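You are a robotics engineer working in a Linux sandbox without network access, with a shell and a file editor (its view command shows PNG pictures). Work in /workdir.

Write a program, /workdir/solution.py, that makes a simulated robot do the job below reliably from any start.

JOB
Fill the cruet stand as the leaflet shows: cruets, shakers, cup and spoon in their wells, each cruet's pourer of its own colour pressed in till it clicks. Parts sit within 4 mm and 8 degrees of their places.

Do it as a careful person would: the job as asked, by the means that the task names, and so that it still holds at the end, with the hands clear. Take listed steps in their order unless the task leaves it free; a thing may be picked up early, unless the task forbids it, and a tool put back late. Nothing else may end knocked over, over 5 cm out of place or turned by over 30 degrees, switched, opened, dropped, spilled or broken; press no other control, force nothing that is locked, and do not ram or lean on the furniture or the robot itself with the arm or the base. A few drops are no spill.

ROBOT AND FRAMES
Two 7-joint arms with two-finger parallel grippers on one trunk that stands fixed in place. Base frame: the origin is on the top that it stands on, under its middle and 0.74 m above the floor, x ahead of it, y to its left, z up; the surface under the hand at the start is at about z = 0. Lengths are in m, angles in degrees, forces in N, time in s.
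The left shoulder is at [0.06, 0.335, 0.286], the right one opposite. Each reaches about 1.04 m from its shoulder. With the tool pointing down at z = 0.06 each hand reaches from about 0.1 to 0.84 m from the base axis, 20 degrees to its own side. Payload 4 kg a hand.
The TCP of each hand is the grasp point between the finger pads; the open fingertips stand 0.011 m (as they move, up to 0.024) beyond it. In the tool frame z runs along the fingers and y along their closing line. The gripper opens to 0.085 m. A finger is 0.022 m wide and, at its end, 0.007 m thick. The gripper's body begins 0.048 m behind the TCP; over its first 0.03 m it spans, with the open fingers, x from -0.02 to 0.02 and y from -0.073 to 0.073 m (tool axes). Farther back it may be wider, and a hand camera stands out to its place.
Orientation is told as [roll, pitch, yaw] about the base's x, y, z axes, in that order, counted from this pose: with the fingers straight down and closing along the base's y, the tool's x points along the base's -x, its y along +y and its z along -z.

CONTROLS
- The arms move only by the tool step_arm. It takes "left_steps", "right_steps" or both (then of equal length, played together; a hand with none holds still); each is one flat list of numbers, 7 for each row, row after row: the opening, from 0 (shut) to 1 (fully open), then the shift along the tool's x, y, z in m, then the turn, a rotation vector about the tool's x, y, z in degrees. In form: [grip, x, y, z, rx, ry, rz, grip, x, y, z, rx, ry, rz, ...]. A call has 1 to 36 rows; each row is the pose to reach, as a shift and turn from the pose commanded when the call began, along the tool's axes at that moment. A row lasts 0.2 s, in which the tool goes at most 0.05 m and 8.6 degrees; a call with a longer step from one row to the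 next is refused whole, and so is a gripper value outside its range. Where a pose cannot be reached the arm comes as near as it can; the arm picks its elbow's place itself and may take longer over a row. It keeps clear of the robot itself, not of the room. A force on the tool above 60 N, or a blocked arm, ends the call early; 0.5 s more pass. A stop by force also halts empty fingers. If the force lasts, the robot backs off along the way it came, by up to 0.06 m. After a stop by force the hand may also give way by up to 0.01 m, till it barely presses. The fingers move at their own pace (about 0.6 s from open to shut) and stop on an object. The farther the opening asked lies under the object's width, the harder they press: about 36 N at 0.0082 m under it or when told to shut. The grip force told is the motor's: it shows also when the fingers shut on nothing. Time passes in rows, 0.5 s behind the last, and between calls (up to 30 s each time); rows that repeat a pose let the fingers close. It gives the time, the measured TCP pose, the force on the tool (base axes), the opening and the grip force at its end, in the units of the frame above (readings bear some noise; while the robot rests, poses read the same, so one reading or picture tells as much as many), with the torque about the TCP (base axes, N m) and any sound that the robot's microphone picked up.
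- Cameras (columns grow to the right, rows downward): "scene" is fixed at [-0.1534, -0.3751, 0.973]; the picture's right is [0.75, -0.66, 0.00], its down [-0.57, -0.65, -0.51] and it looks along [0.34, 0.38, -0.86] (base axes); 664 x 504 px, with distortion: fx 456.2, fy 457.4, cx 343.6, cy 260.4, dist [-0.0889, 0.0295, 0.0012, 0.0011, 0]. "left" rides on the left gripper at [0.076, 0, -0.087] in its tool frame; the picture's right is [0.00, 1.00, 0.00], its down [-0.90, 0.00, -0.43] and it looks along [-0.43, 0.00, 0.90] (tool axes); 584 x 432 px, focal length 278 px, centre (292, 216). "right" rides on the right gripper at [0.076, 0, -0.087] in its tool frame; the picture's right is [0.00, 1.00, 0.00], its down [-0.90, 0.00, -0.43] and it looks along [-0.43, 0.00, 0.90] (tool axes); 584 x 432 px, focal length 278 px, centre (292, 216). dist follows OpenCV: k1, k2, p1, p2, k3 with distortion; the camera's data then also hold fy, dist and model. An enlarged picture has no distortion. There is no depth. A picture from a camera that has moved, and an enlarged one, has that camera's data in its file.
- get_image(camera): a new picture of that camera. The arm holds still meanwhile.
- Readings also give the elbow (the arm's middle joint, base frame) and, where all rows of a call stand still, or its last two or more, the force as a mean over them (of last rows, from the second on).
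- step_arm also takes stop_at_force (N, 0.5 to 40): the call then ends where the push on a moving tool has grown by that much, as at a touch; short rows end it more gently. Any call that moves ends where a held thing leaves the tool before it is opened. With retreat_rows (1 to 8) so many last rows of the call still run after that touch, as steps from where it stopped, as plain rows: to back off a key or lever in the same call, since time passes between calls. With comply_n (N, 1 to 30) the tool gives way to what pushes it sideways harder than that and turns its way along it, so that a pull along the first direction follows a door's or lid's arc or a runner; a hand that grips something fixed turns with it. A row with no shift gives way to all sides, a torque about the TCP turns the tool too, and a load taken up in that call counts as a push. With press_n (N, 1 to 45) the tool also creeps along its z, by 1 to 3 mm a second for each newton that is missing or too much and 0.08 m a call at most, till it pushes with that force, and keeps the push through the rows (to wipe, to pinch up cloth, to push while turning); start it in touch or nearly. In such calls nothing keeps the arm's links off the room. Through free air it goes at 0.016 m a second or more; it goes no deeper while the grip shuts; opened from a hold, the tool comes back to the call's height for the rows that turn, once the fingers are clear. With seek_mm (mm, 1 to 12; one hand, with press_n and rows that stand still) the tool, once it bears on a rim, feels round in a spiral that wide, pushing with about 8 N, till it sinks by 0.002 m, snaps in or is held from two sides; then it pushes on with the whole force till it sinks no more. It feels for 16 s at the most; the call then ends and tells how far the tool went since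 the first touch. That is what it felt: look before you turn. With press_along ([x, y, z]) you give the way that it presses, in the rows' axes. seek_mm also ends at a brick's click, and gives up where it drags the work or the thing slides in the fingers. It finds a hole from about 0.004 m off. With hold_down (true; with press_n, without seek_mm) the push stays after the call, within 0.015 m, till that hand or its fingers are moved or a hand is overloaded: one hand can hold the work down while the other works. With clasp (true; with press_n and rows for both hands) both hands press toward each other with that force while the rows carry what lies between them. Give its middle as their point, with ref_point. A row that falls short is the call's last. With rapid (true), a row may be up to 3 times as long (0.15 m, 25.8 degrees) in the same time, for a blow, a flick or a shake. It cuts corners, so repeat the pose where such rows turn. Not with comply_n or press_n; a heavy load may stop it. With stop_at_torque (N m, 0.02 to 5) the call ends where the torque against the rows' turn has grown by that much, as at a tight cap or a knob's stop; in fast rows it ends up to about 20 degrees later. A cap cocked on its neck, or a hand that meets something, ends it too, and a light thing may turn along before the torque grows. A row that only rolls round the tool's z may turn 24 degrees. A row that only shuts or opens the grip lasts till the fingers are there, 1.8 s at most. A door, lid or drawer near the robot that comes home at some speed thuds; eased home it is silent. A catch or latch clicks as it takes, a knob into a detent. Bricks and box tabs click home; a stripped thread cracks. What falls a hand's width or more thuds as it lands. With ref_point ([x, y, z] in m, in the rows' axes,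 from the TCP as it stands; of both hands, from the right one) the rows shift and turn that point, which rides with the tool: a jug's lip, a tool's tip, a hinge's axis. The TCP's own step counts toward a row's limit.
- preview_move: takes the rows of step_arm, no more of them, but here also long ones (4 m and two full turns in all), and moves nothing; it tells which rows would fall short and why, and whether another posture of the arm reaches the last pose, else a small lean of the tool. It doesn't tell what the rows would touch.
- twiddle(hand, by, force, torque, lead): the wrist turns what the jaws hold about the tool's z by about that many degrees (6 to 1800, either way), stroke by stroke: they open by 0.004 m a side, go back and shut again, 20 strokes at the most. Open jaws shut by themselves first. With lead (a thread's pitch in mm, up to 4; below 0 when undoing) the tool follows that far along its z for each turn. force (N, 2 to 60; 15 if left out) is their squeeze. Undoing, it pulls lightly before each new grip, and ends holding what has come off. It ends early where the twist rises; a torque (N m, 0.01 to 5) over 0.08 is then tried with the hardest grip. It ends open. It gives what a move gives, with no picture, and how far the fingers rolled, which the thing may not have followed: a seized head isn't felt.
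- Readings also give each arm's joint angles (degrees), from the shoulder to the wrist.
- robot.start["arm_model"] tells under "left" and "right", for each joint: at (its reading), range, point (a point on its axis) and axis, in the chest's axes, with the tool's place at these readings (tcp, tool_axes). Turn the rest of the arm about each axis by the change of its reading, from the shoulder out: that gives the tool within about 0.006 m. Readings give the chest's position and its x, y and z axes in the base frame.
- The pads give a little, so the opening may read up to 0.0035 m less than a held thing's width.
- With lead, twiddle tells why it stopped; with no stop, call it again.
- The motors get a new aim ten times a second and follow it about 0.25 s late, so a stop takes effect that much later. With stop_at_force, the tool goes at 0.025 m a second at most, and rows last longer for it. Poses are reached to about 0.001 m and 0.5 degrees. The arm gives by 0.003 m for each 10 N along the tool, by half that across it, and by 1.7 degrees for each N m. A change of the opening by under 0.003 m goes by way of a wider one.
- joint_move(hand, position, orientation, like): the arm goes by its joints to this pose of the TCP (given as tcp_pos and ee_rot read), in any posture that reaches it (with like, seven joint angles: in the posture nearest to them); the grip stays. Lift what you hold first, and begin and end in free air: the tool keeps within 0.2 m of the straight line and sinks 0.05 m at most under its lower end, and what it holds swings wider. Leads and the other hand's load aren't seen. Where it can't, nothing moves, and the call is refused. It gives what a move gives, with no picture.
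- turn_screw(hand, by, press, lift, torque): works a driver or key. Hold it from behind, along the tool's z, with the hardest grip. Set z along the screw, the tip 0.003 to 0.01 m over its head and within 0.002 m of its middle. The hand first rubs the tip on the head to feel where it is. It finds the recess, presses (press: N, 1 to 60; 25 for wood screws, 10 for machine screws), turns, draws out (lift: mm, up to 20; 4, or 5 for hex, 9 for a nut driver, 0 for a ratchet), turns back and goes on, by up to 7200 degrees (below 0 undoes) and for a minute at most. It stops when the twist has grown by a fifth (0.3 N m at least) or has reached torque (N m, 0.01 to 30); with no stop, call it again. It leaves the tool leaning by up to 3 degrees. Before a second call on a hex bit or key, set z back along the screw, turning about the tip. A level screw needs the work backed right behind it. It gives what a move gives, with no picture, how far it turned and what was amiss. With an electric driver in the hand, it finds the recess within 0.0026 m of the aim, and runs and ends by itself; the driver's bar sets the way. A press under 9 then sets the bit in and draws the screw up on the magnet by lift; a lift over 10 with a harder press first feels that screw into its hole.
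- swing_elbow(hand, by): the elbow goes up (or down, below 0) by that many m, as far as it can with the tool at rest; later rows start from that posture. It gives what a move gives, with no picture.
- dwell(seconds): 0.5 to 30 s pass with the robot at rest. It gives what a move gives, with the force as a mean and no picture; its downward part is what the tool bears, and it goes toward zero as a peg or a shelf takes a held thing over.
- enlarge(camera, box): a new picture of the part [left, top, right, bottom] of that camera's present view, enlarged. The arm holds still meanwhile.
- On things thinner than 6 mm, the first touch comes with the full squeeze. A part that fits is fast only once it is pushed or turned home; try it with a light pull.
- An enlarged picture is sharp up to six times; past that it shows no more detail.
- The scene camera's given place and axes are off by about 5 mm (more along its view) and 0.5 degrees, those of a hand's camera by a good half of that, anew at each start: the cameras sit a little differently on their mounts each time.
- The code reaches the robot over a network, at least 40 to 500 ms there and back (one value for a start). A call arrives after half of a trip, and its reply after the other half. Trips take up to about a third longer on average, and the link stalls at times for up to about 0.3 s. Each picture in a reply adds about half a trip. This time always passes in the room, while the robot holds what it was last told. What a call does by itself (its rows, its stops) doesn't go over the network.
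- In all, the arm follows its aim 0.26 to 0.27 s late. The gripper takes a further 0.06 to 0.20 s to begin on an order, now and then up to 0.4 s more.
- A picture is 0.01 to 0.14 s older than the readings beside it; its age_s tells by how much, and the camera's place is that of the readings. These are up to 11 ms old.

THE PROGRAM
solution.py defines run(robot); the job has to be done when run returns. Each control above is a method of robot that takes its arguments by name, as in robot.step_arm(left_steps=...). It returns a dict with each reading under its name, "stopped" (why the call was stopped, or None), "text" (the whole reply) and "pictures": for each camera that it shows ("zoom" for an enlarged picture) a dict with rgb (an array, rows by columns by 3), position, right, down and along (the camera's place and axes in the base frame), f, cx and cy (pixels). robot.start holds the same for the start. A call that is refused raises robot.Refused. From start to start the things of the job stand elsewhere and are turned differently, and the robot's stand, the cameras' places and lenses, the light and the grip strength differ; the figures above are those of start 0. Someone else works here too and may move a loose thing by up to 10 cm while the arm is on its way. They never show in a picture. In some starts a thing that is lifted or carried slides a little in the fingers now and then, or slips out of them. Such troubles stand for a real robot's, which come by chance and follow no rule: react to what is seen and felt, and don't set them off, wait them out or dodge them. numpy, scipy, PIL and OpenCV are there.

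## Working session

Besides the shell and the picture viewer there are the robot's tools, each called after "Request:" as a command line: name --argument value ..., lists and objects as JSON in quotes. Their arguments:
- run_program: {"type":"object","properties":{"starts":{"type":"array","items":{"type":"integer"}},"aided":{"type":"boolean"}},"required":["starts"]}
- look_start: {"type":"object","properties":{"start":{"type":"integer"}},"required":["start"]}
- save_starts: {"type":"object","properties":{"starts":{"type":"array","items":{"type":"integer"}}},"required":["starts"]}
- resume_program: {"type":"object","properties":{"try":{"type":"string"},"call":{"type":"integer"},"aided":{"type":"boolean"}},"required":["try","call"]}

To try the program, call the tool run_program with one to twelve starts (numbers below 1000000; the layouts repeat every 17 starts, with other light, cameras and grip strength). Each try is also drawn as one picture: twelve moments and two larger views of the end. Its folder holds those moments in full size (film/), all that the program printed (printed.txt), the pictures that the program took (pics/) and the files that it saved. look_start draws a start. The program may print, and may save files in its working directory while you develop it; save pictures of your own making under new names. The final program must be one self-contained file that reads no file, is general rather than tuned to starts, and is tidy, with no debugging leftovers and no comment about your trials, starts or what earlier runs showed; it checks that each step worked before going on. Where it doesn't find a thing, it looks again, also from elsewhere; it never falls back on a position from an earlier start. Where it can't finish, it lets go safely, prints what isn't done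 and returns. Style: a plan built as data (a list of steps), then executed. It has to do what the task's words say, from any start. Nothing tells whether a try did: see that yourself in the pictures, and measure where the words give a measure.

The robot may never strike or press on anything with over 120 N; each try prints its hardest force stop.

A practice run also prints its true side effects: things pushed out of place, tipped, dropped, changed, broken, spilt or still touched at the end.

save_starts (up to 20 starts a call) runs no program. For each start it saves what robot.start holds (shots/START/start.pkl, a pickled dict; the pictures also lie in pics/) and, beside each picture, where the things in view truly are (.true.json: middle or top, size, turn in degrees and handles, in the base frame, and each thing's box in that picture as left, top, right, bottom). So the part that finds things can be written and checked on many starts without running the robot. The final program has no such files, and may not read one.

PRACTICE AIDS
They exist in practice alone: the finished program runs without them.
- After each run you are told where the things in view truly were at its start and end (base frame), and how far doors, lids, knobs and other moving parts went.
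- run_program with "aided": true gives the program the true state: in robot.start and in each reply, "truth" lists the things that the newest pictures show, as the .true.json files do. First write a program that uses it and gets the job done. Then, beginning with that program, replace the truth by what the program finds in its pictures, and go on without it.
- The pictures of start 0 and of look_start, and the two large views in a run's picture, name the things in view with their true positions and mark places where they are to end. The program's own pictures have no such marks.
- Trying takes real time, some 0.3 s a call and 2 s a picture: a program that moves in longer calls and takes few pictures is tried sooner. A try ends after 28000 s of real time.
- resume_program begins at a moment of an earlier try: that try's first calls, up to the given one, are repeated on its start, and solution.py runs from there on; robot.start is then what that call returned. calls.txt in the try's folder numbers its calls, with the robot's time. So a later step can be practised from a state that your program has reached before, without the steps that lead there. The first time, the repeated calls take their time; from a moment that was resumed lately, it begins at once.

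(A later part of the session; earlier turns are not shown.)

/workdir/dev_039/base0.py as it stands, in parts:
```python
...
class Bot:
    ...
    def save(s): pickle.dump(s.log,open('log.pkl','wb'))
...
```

View /workdir/runs/040_start123/film.png

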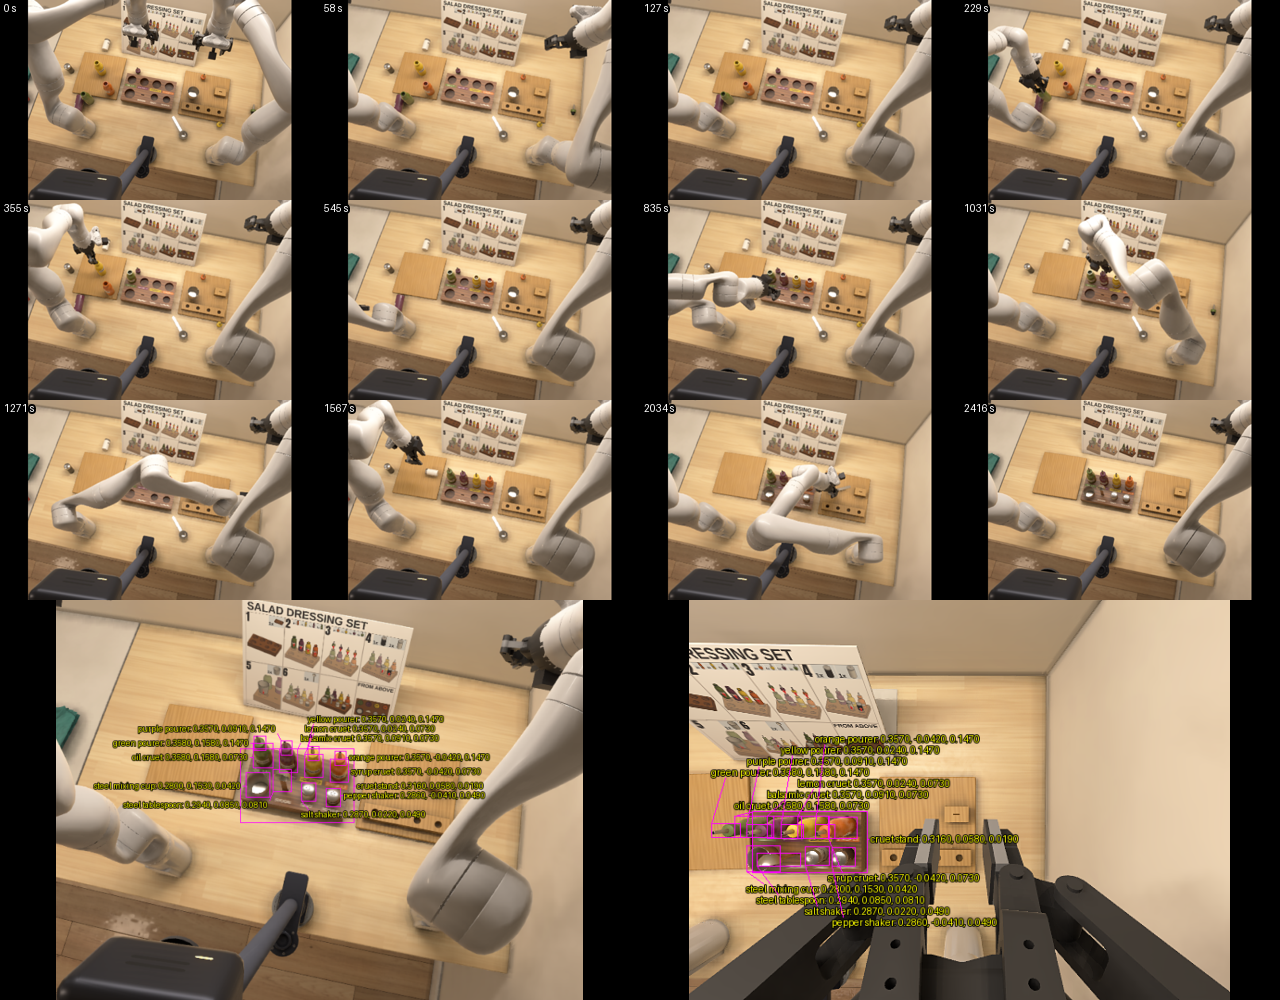

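```bash
cd /workdir && python -m py_compile solution.py && python -m pyflakes solution.py 2>/dev/null | head; grep -nE "open\(|np\.load|imread|pickle|imwrite|savez|truth|TODO|debug|start [0-9]|trial" solution.py | head; grep -nE "^(import|from) " solution.py; grep -n "print(" solution.py; sed -n 1,30p solution.py; sed -n 2325,2420p solution.py
```

```text
801:    lenses, trials = list(dict.fromkeys(view.lens for view in views)), []
808:        trials.append((support(guess, views, []), guess, [(lens.mount, lens.stretch) for lens in lenses]))
811:    _, stand, settings = by_worth(trials)
2:import collections
3:import contextlib
4:import copy
5:import itertools
6:import warnings
8:import cv2
9:import numpy as np
10:from scipy import ndimage
11:from scipy.spatial import ConvexHull
12:from scipy.spatial.transform import Rotation
1231:            print(f"at {reply['clock']:.0f} s", *leanings)
2397:            print(trouble)
2410:        print("Not done: " + "; ".join(undone) + "." if undone else "The cruet stand is filled.")
2419:        print(trouble)
"""Fill the cruet stand as its leaflet shows."""
import collections
import contextlib
import copy
import itertools
import warnings

import cv2
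import numpy as np
from scipy import ndimage
from scipy.spatial import ConvexHull
from scipy.spatial.transform import Rotation

warnings.filterwarnings("ignore", "Gimbal lock")
MM = 0.001
EX, EY, EZ = np.eye(3)
SKEW = np.cross(np.eye(3)[:, None], np.eye(3)).transpose(0, 2, 1)


# ---------------------------------------------------------------- poses

def norm(v):
    return np.sqrt(np.einsum("...i,...i", v, v))


def unit(v):
    v = np.asarray(v, float)
    return v / (norm(v)[..., None] + 1e-12)


                self.search(missing, self.overview())
        self.room.unseen_height = 0

    def make_room(self, names):
        """Set aside what lies on the stand, or so near it that it could not be taken once the stand fills."""
        for name in names:
            if name in self.things and self.things["stand"].distance(self.things[name].skin).min() < 0.08:
                planner, seat = self.later(name)
                way = planner.way(self.things[name], *seat)
                if way is None or way.cost > 2 * EASY or ground(self.things[name].skin, [self.things["stand"]]).any():
                    self.attempt(self.set_aside, name)

    def seat(self, names):
        self.cleared.clear()
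        queue = collections.deque((name, 0) for name in names if name not in POURERS or POURERS[name] in self.seated)
        while queue:
            name, tries = queue.popleft()
            if name not in self.seated and tries < TRIES:
                waits = self.attempt(self.bring, name, tries == 0 and len(queue) > 0) is False
                (queue.append if waits else queue.appendleft)((name, tries + 1))

    def face_labels(self, names):
        """Read the labels from the stand's front, and turn each cruet whose label is turned away."""
        for rounds_left in range(5, -1, -1):
            self.attempt(self.read_labels, [name for name in names if name in self.seated])
            askew = [name for name, error in self.label_errors.items()
                     if abs(error) > LABEL_SLACK and name in self.seated]
            if not askew or not rounds_left:
                return
            for name in askew:
                self.attempt(self.turn_label, name)
            self.seat(askew)

    def stand_views(self, sides):
        """Pictures of the stand and what is in it, from these directions of its own frame."""
        stand, views = self.things["stand"], []
        contents = np.vstack([self.things[name].skin for name in ("stand", *self.contents())])
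        for side in sides:
            way = stand.pose[:3, :3] @ unit(side)
            arm = self.view_from(self.nearest_arms(stand), stand.at(shifted(stand.pose, EZ * 0.05)), 0.3, views,
                                 angle(way, EZ), towards(way))
            views += [arm.picture(), arm.picture(contents, 1.05)]
        self.check_stand(views)
        return views

    def read_labels(self, names):
        views = self.stand_views([(-0.6, -1, 1), (0.6, -1, 1)])
        for name in names:
            cruet = self.find_label(self.sitting(name, views) or self.things[name], views, self.room.without(name))
            self.things[name] = cruet
            self.label_errors[name] = wrap(heading(cruet.pose) - heading(self.things["stand"].pose))

    def inspect(self, names):
        """Look the filled stand over, and put right what is not as it should be."""
        for _ in range(3):
            self.face_labels(CRUETS)
            if self.spare_clicks() < 0:
                self.seated.difference_update(POURERS)
            if views := self.attempt(self.stand_views, [(-0.7, -1, 1.6), (0.7, -1, 1.6), (0, 1, 2)]):
                self.seated = {name for name in self.seated
                               if (part := self.sitting(name, views)) and not self.fallen(part)}
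                if self.seated == set(names):
                    return
            self.seat([name for name in names if name not in self.seated])

    def attempt(self, action, *arguments):
        """Do something that may go wrong, unless time is up or a hand could not be freed."""
        if self.readings["clock"] > PATIENCE or any(arm.load is not None for arm in self.arms):
            return None
        try:
            return action(*arguments)
        except Exception as trouble:
            print(trouble)
            self.free_hands()
            return None

    def finish(self):
        """Leave the hands empty and clear, and tell what is not done."""
        self.free_hands()
        for arm in self.arms:
            with contextlib.suppress(Mishap):
                arm.park()
        undone = [f"the {name} is not in its place" for name in ORDER if name not in self.seated]
        undone += [f"the label of the {name} is turned away"
                   for name, error in self.label_errors.items() if abs(error) > 8]
        print("Not done: " + "; ".join(undone) + "." if undone else "The cruet stand is filled.")


def run(robot):
    job = Job(robot)
    try:
        for step, names in PLAN:
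            getattr(job, step)(names)
    except Exception as trouble:
        print(trouble)
    job.finish()
```

```bash
cd /workdir && ls runs/040_start126/film | head -20 && python - <<'EOF'
from PIL import Image, ImageDraw
starts=[122,124,125,126,127,129,130,131,132,133]
for k in range(0,10,2):
    out=Image.new('RGB',(1280,1200))
    for j,s in enumerate(starts[k:k+2]):
        im=Image.open(f'runs/040_start{s}/film.png').convert('RGB').crop((0,0,1280,600))
        ImageDraw.Draw(im).text((1,30),str(s),fill='yellow')
        out.paste(im,(0,600*j))
    out.save(f'tmp/order040_{k//2}.png')
EOF
```

```text
00_0s.png
01_53s.png
02_102s.png
03_175s.png
04_276s.png
05_429s.png
06_659s.png
07_860s.png
08_1062s.png
09_1241s.png
10_1528s.png
11_1861s.png
```

View /workdir/tmp/order040_0.png

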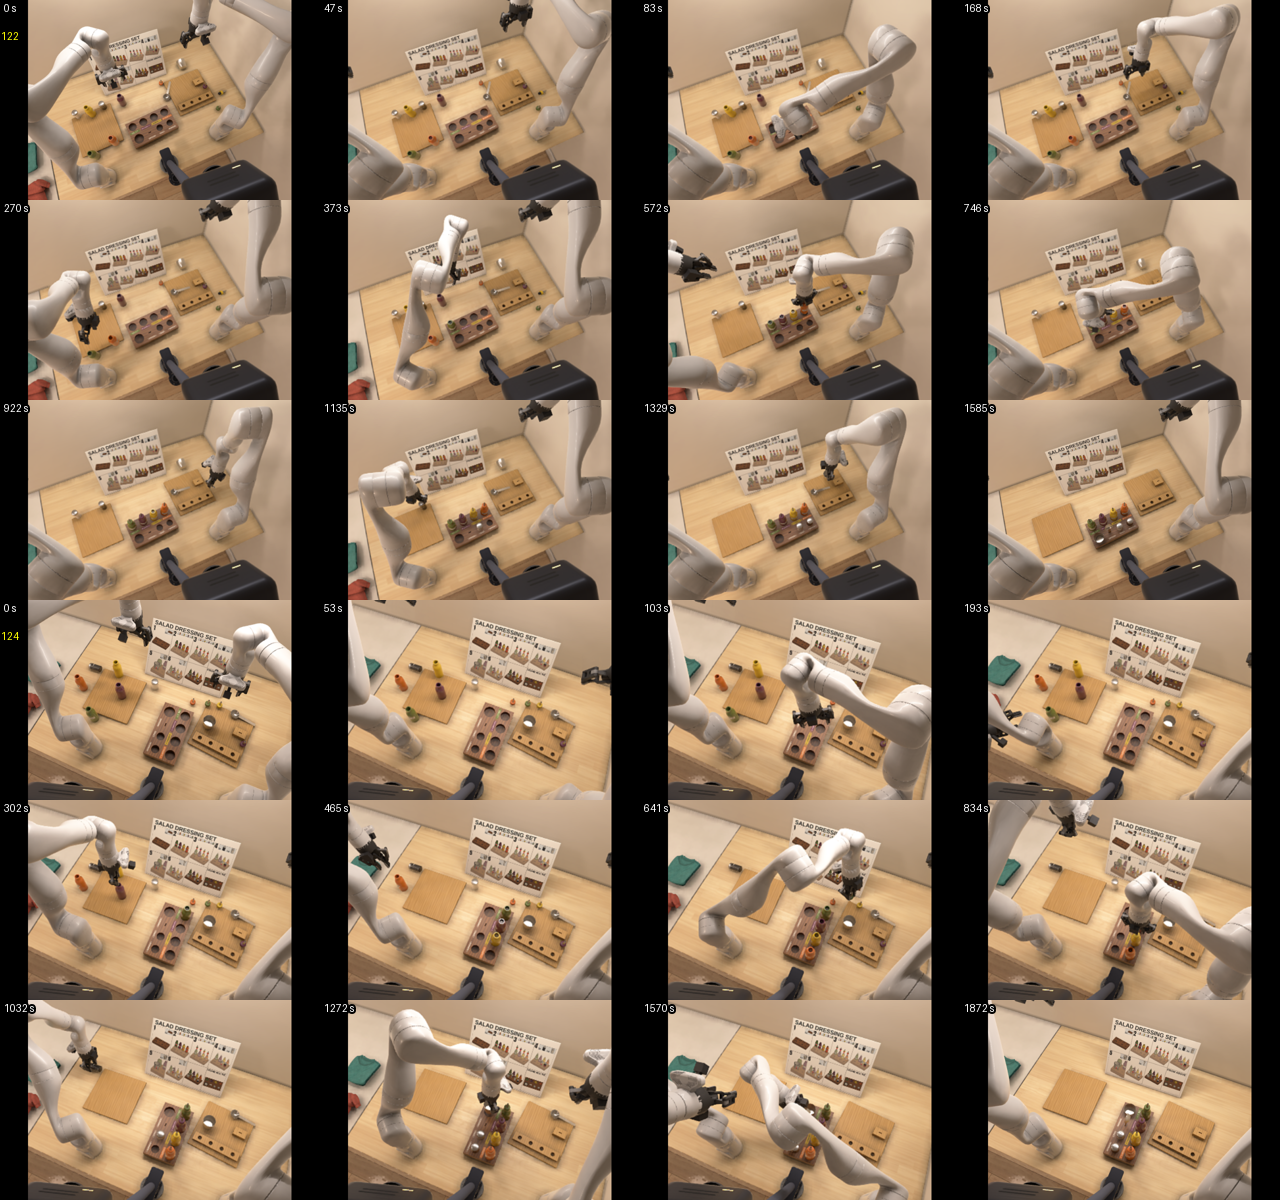

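View /workdir/tmp/order040_1.png

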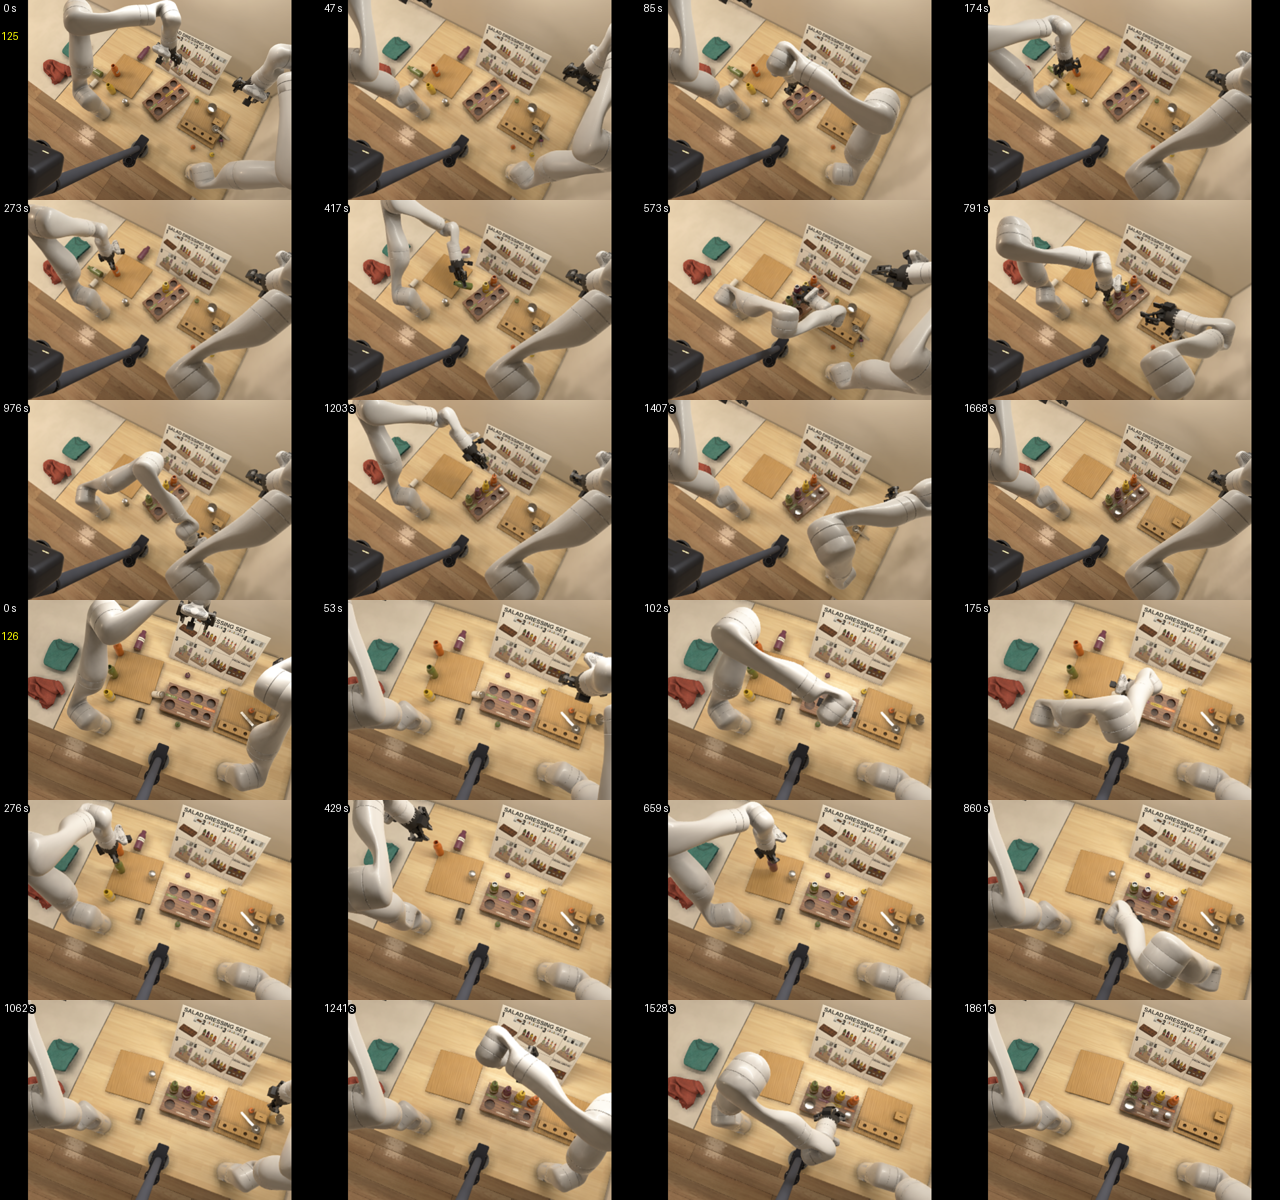

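View /workdir/tmp/order040_2.png

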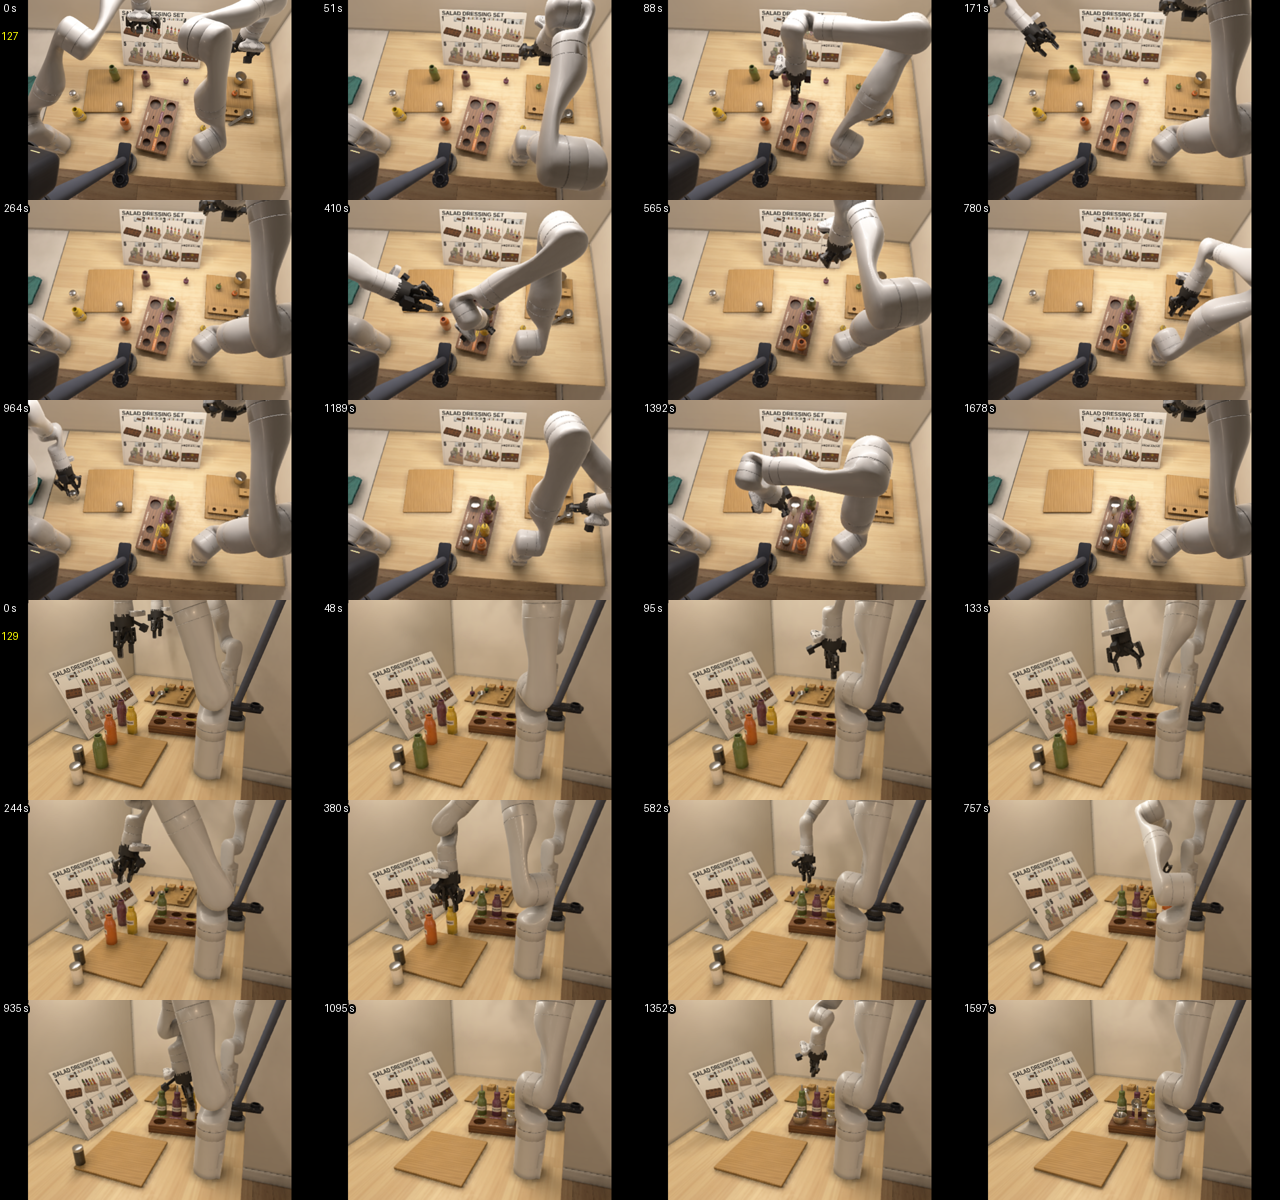

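View /workdir/tmp/order040_3.png

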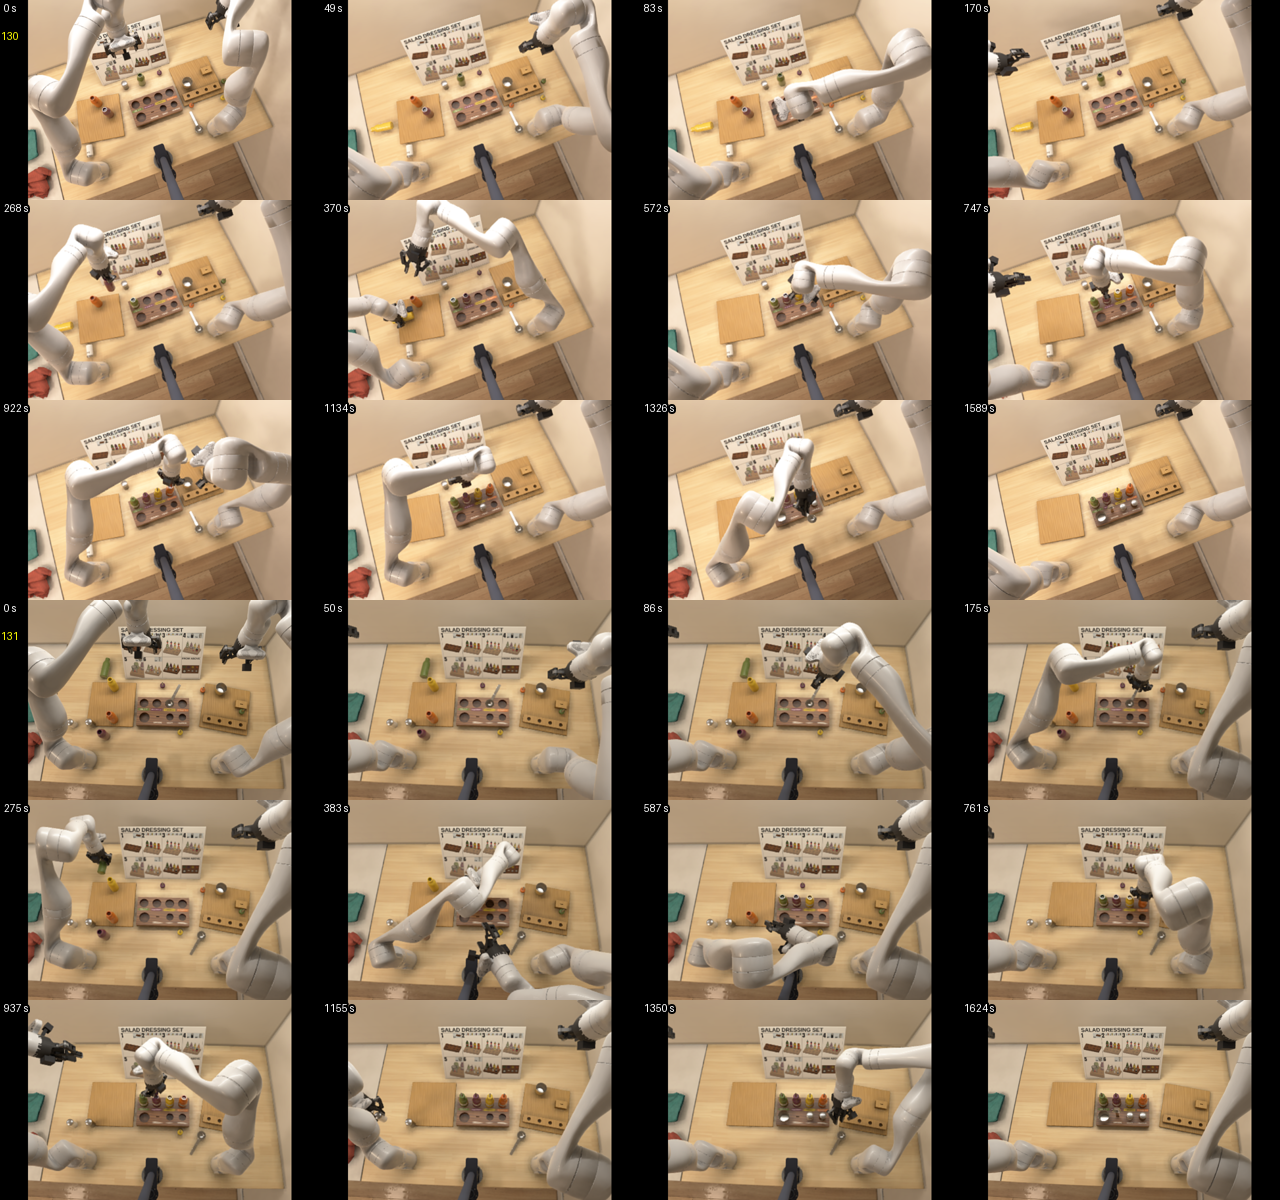

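View /workdir/tmp/order040_4.png

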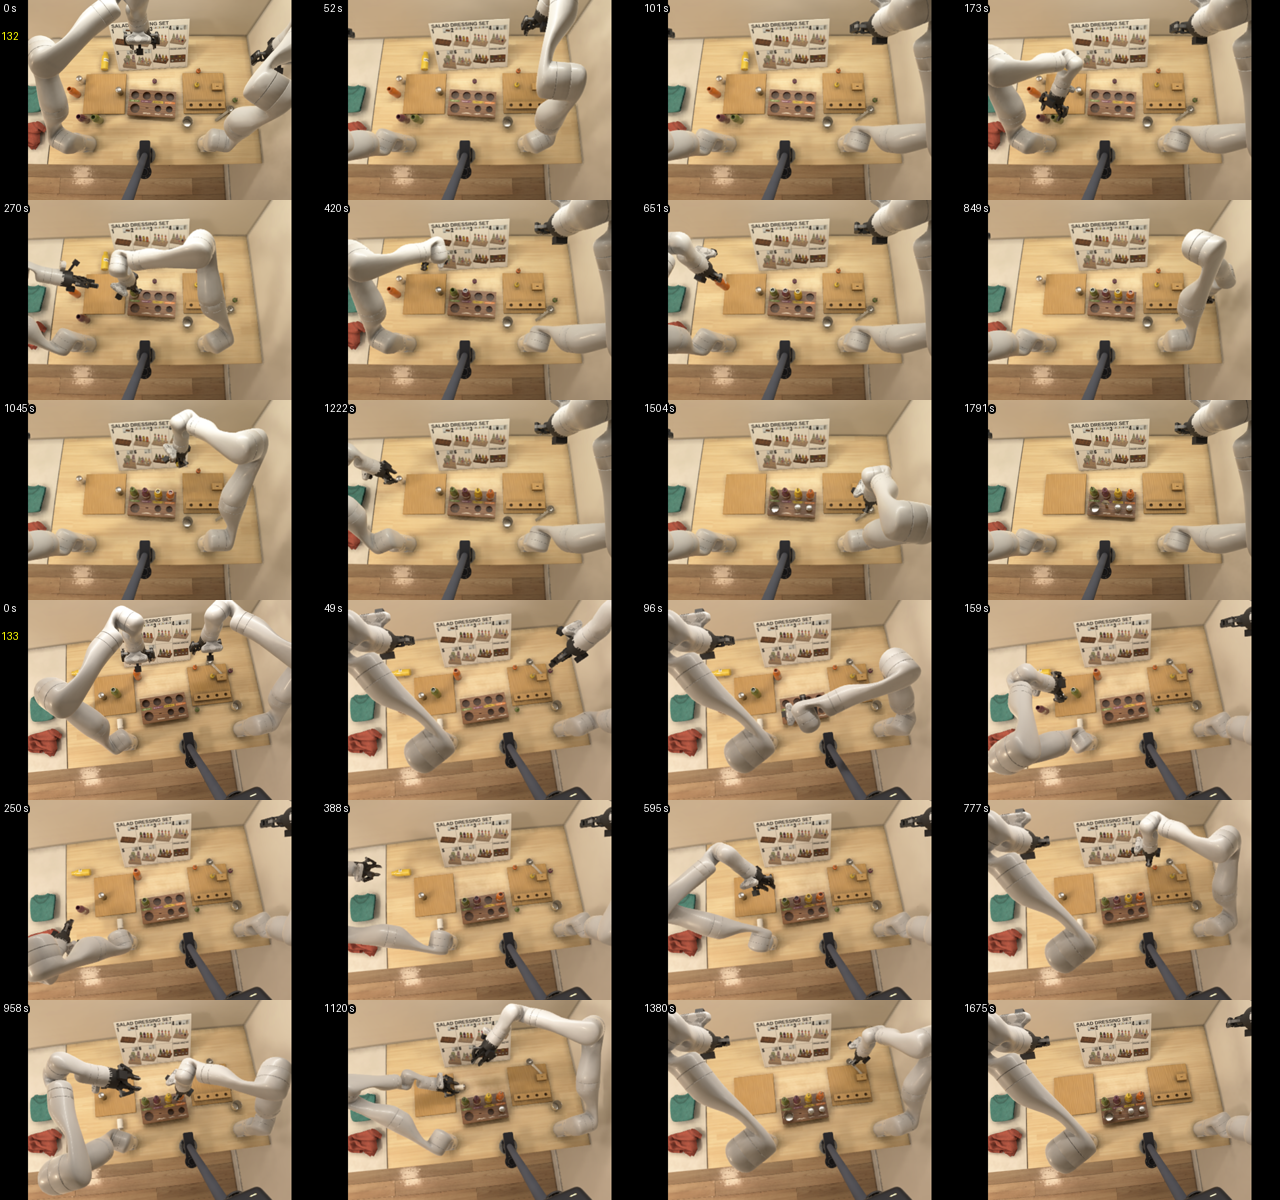

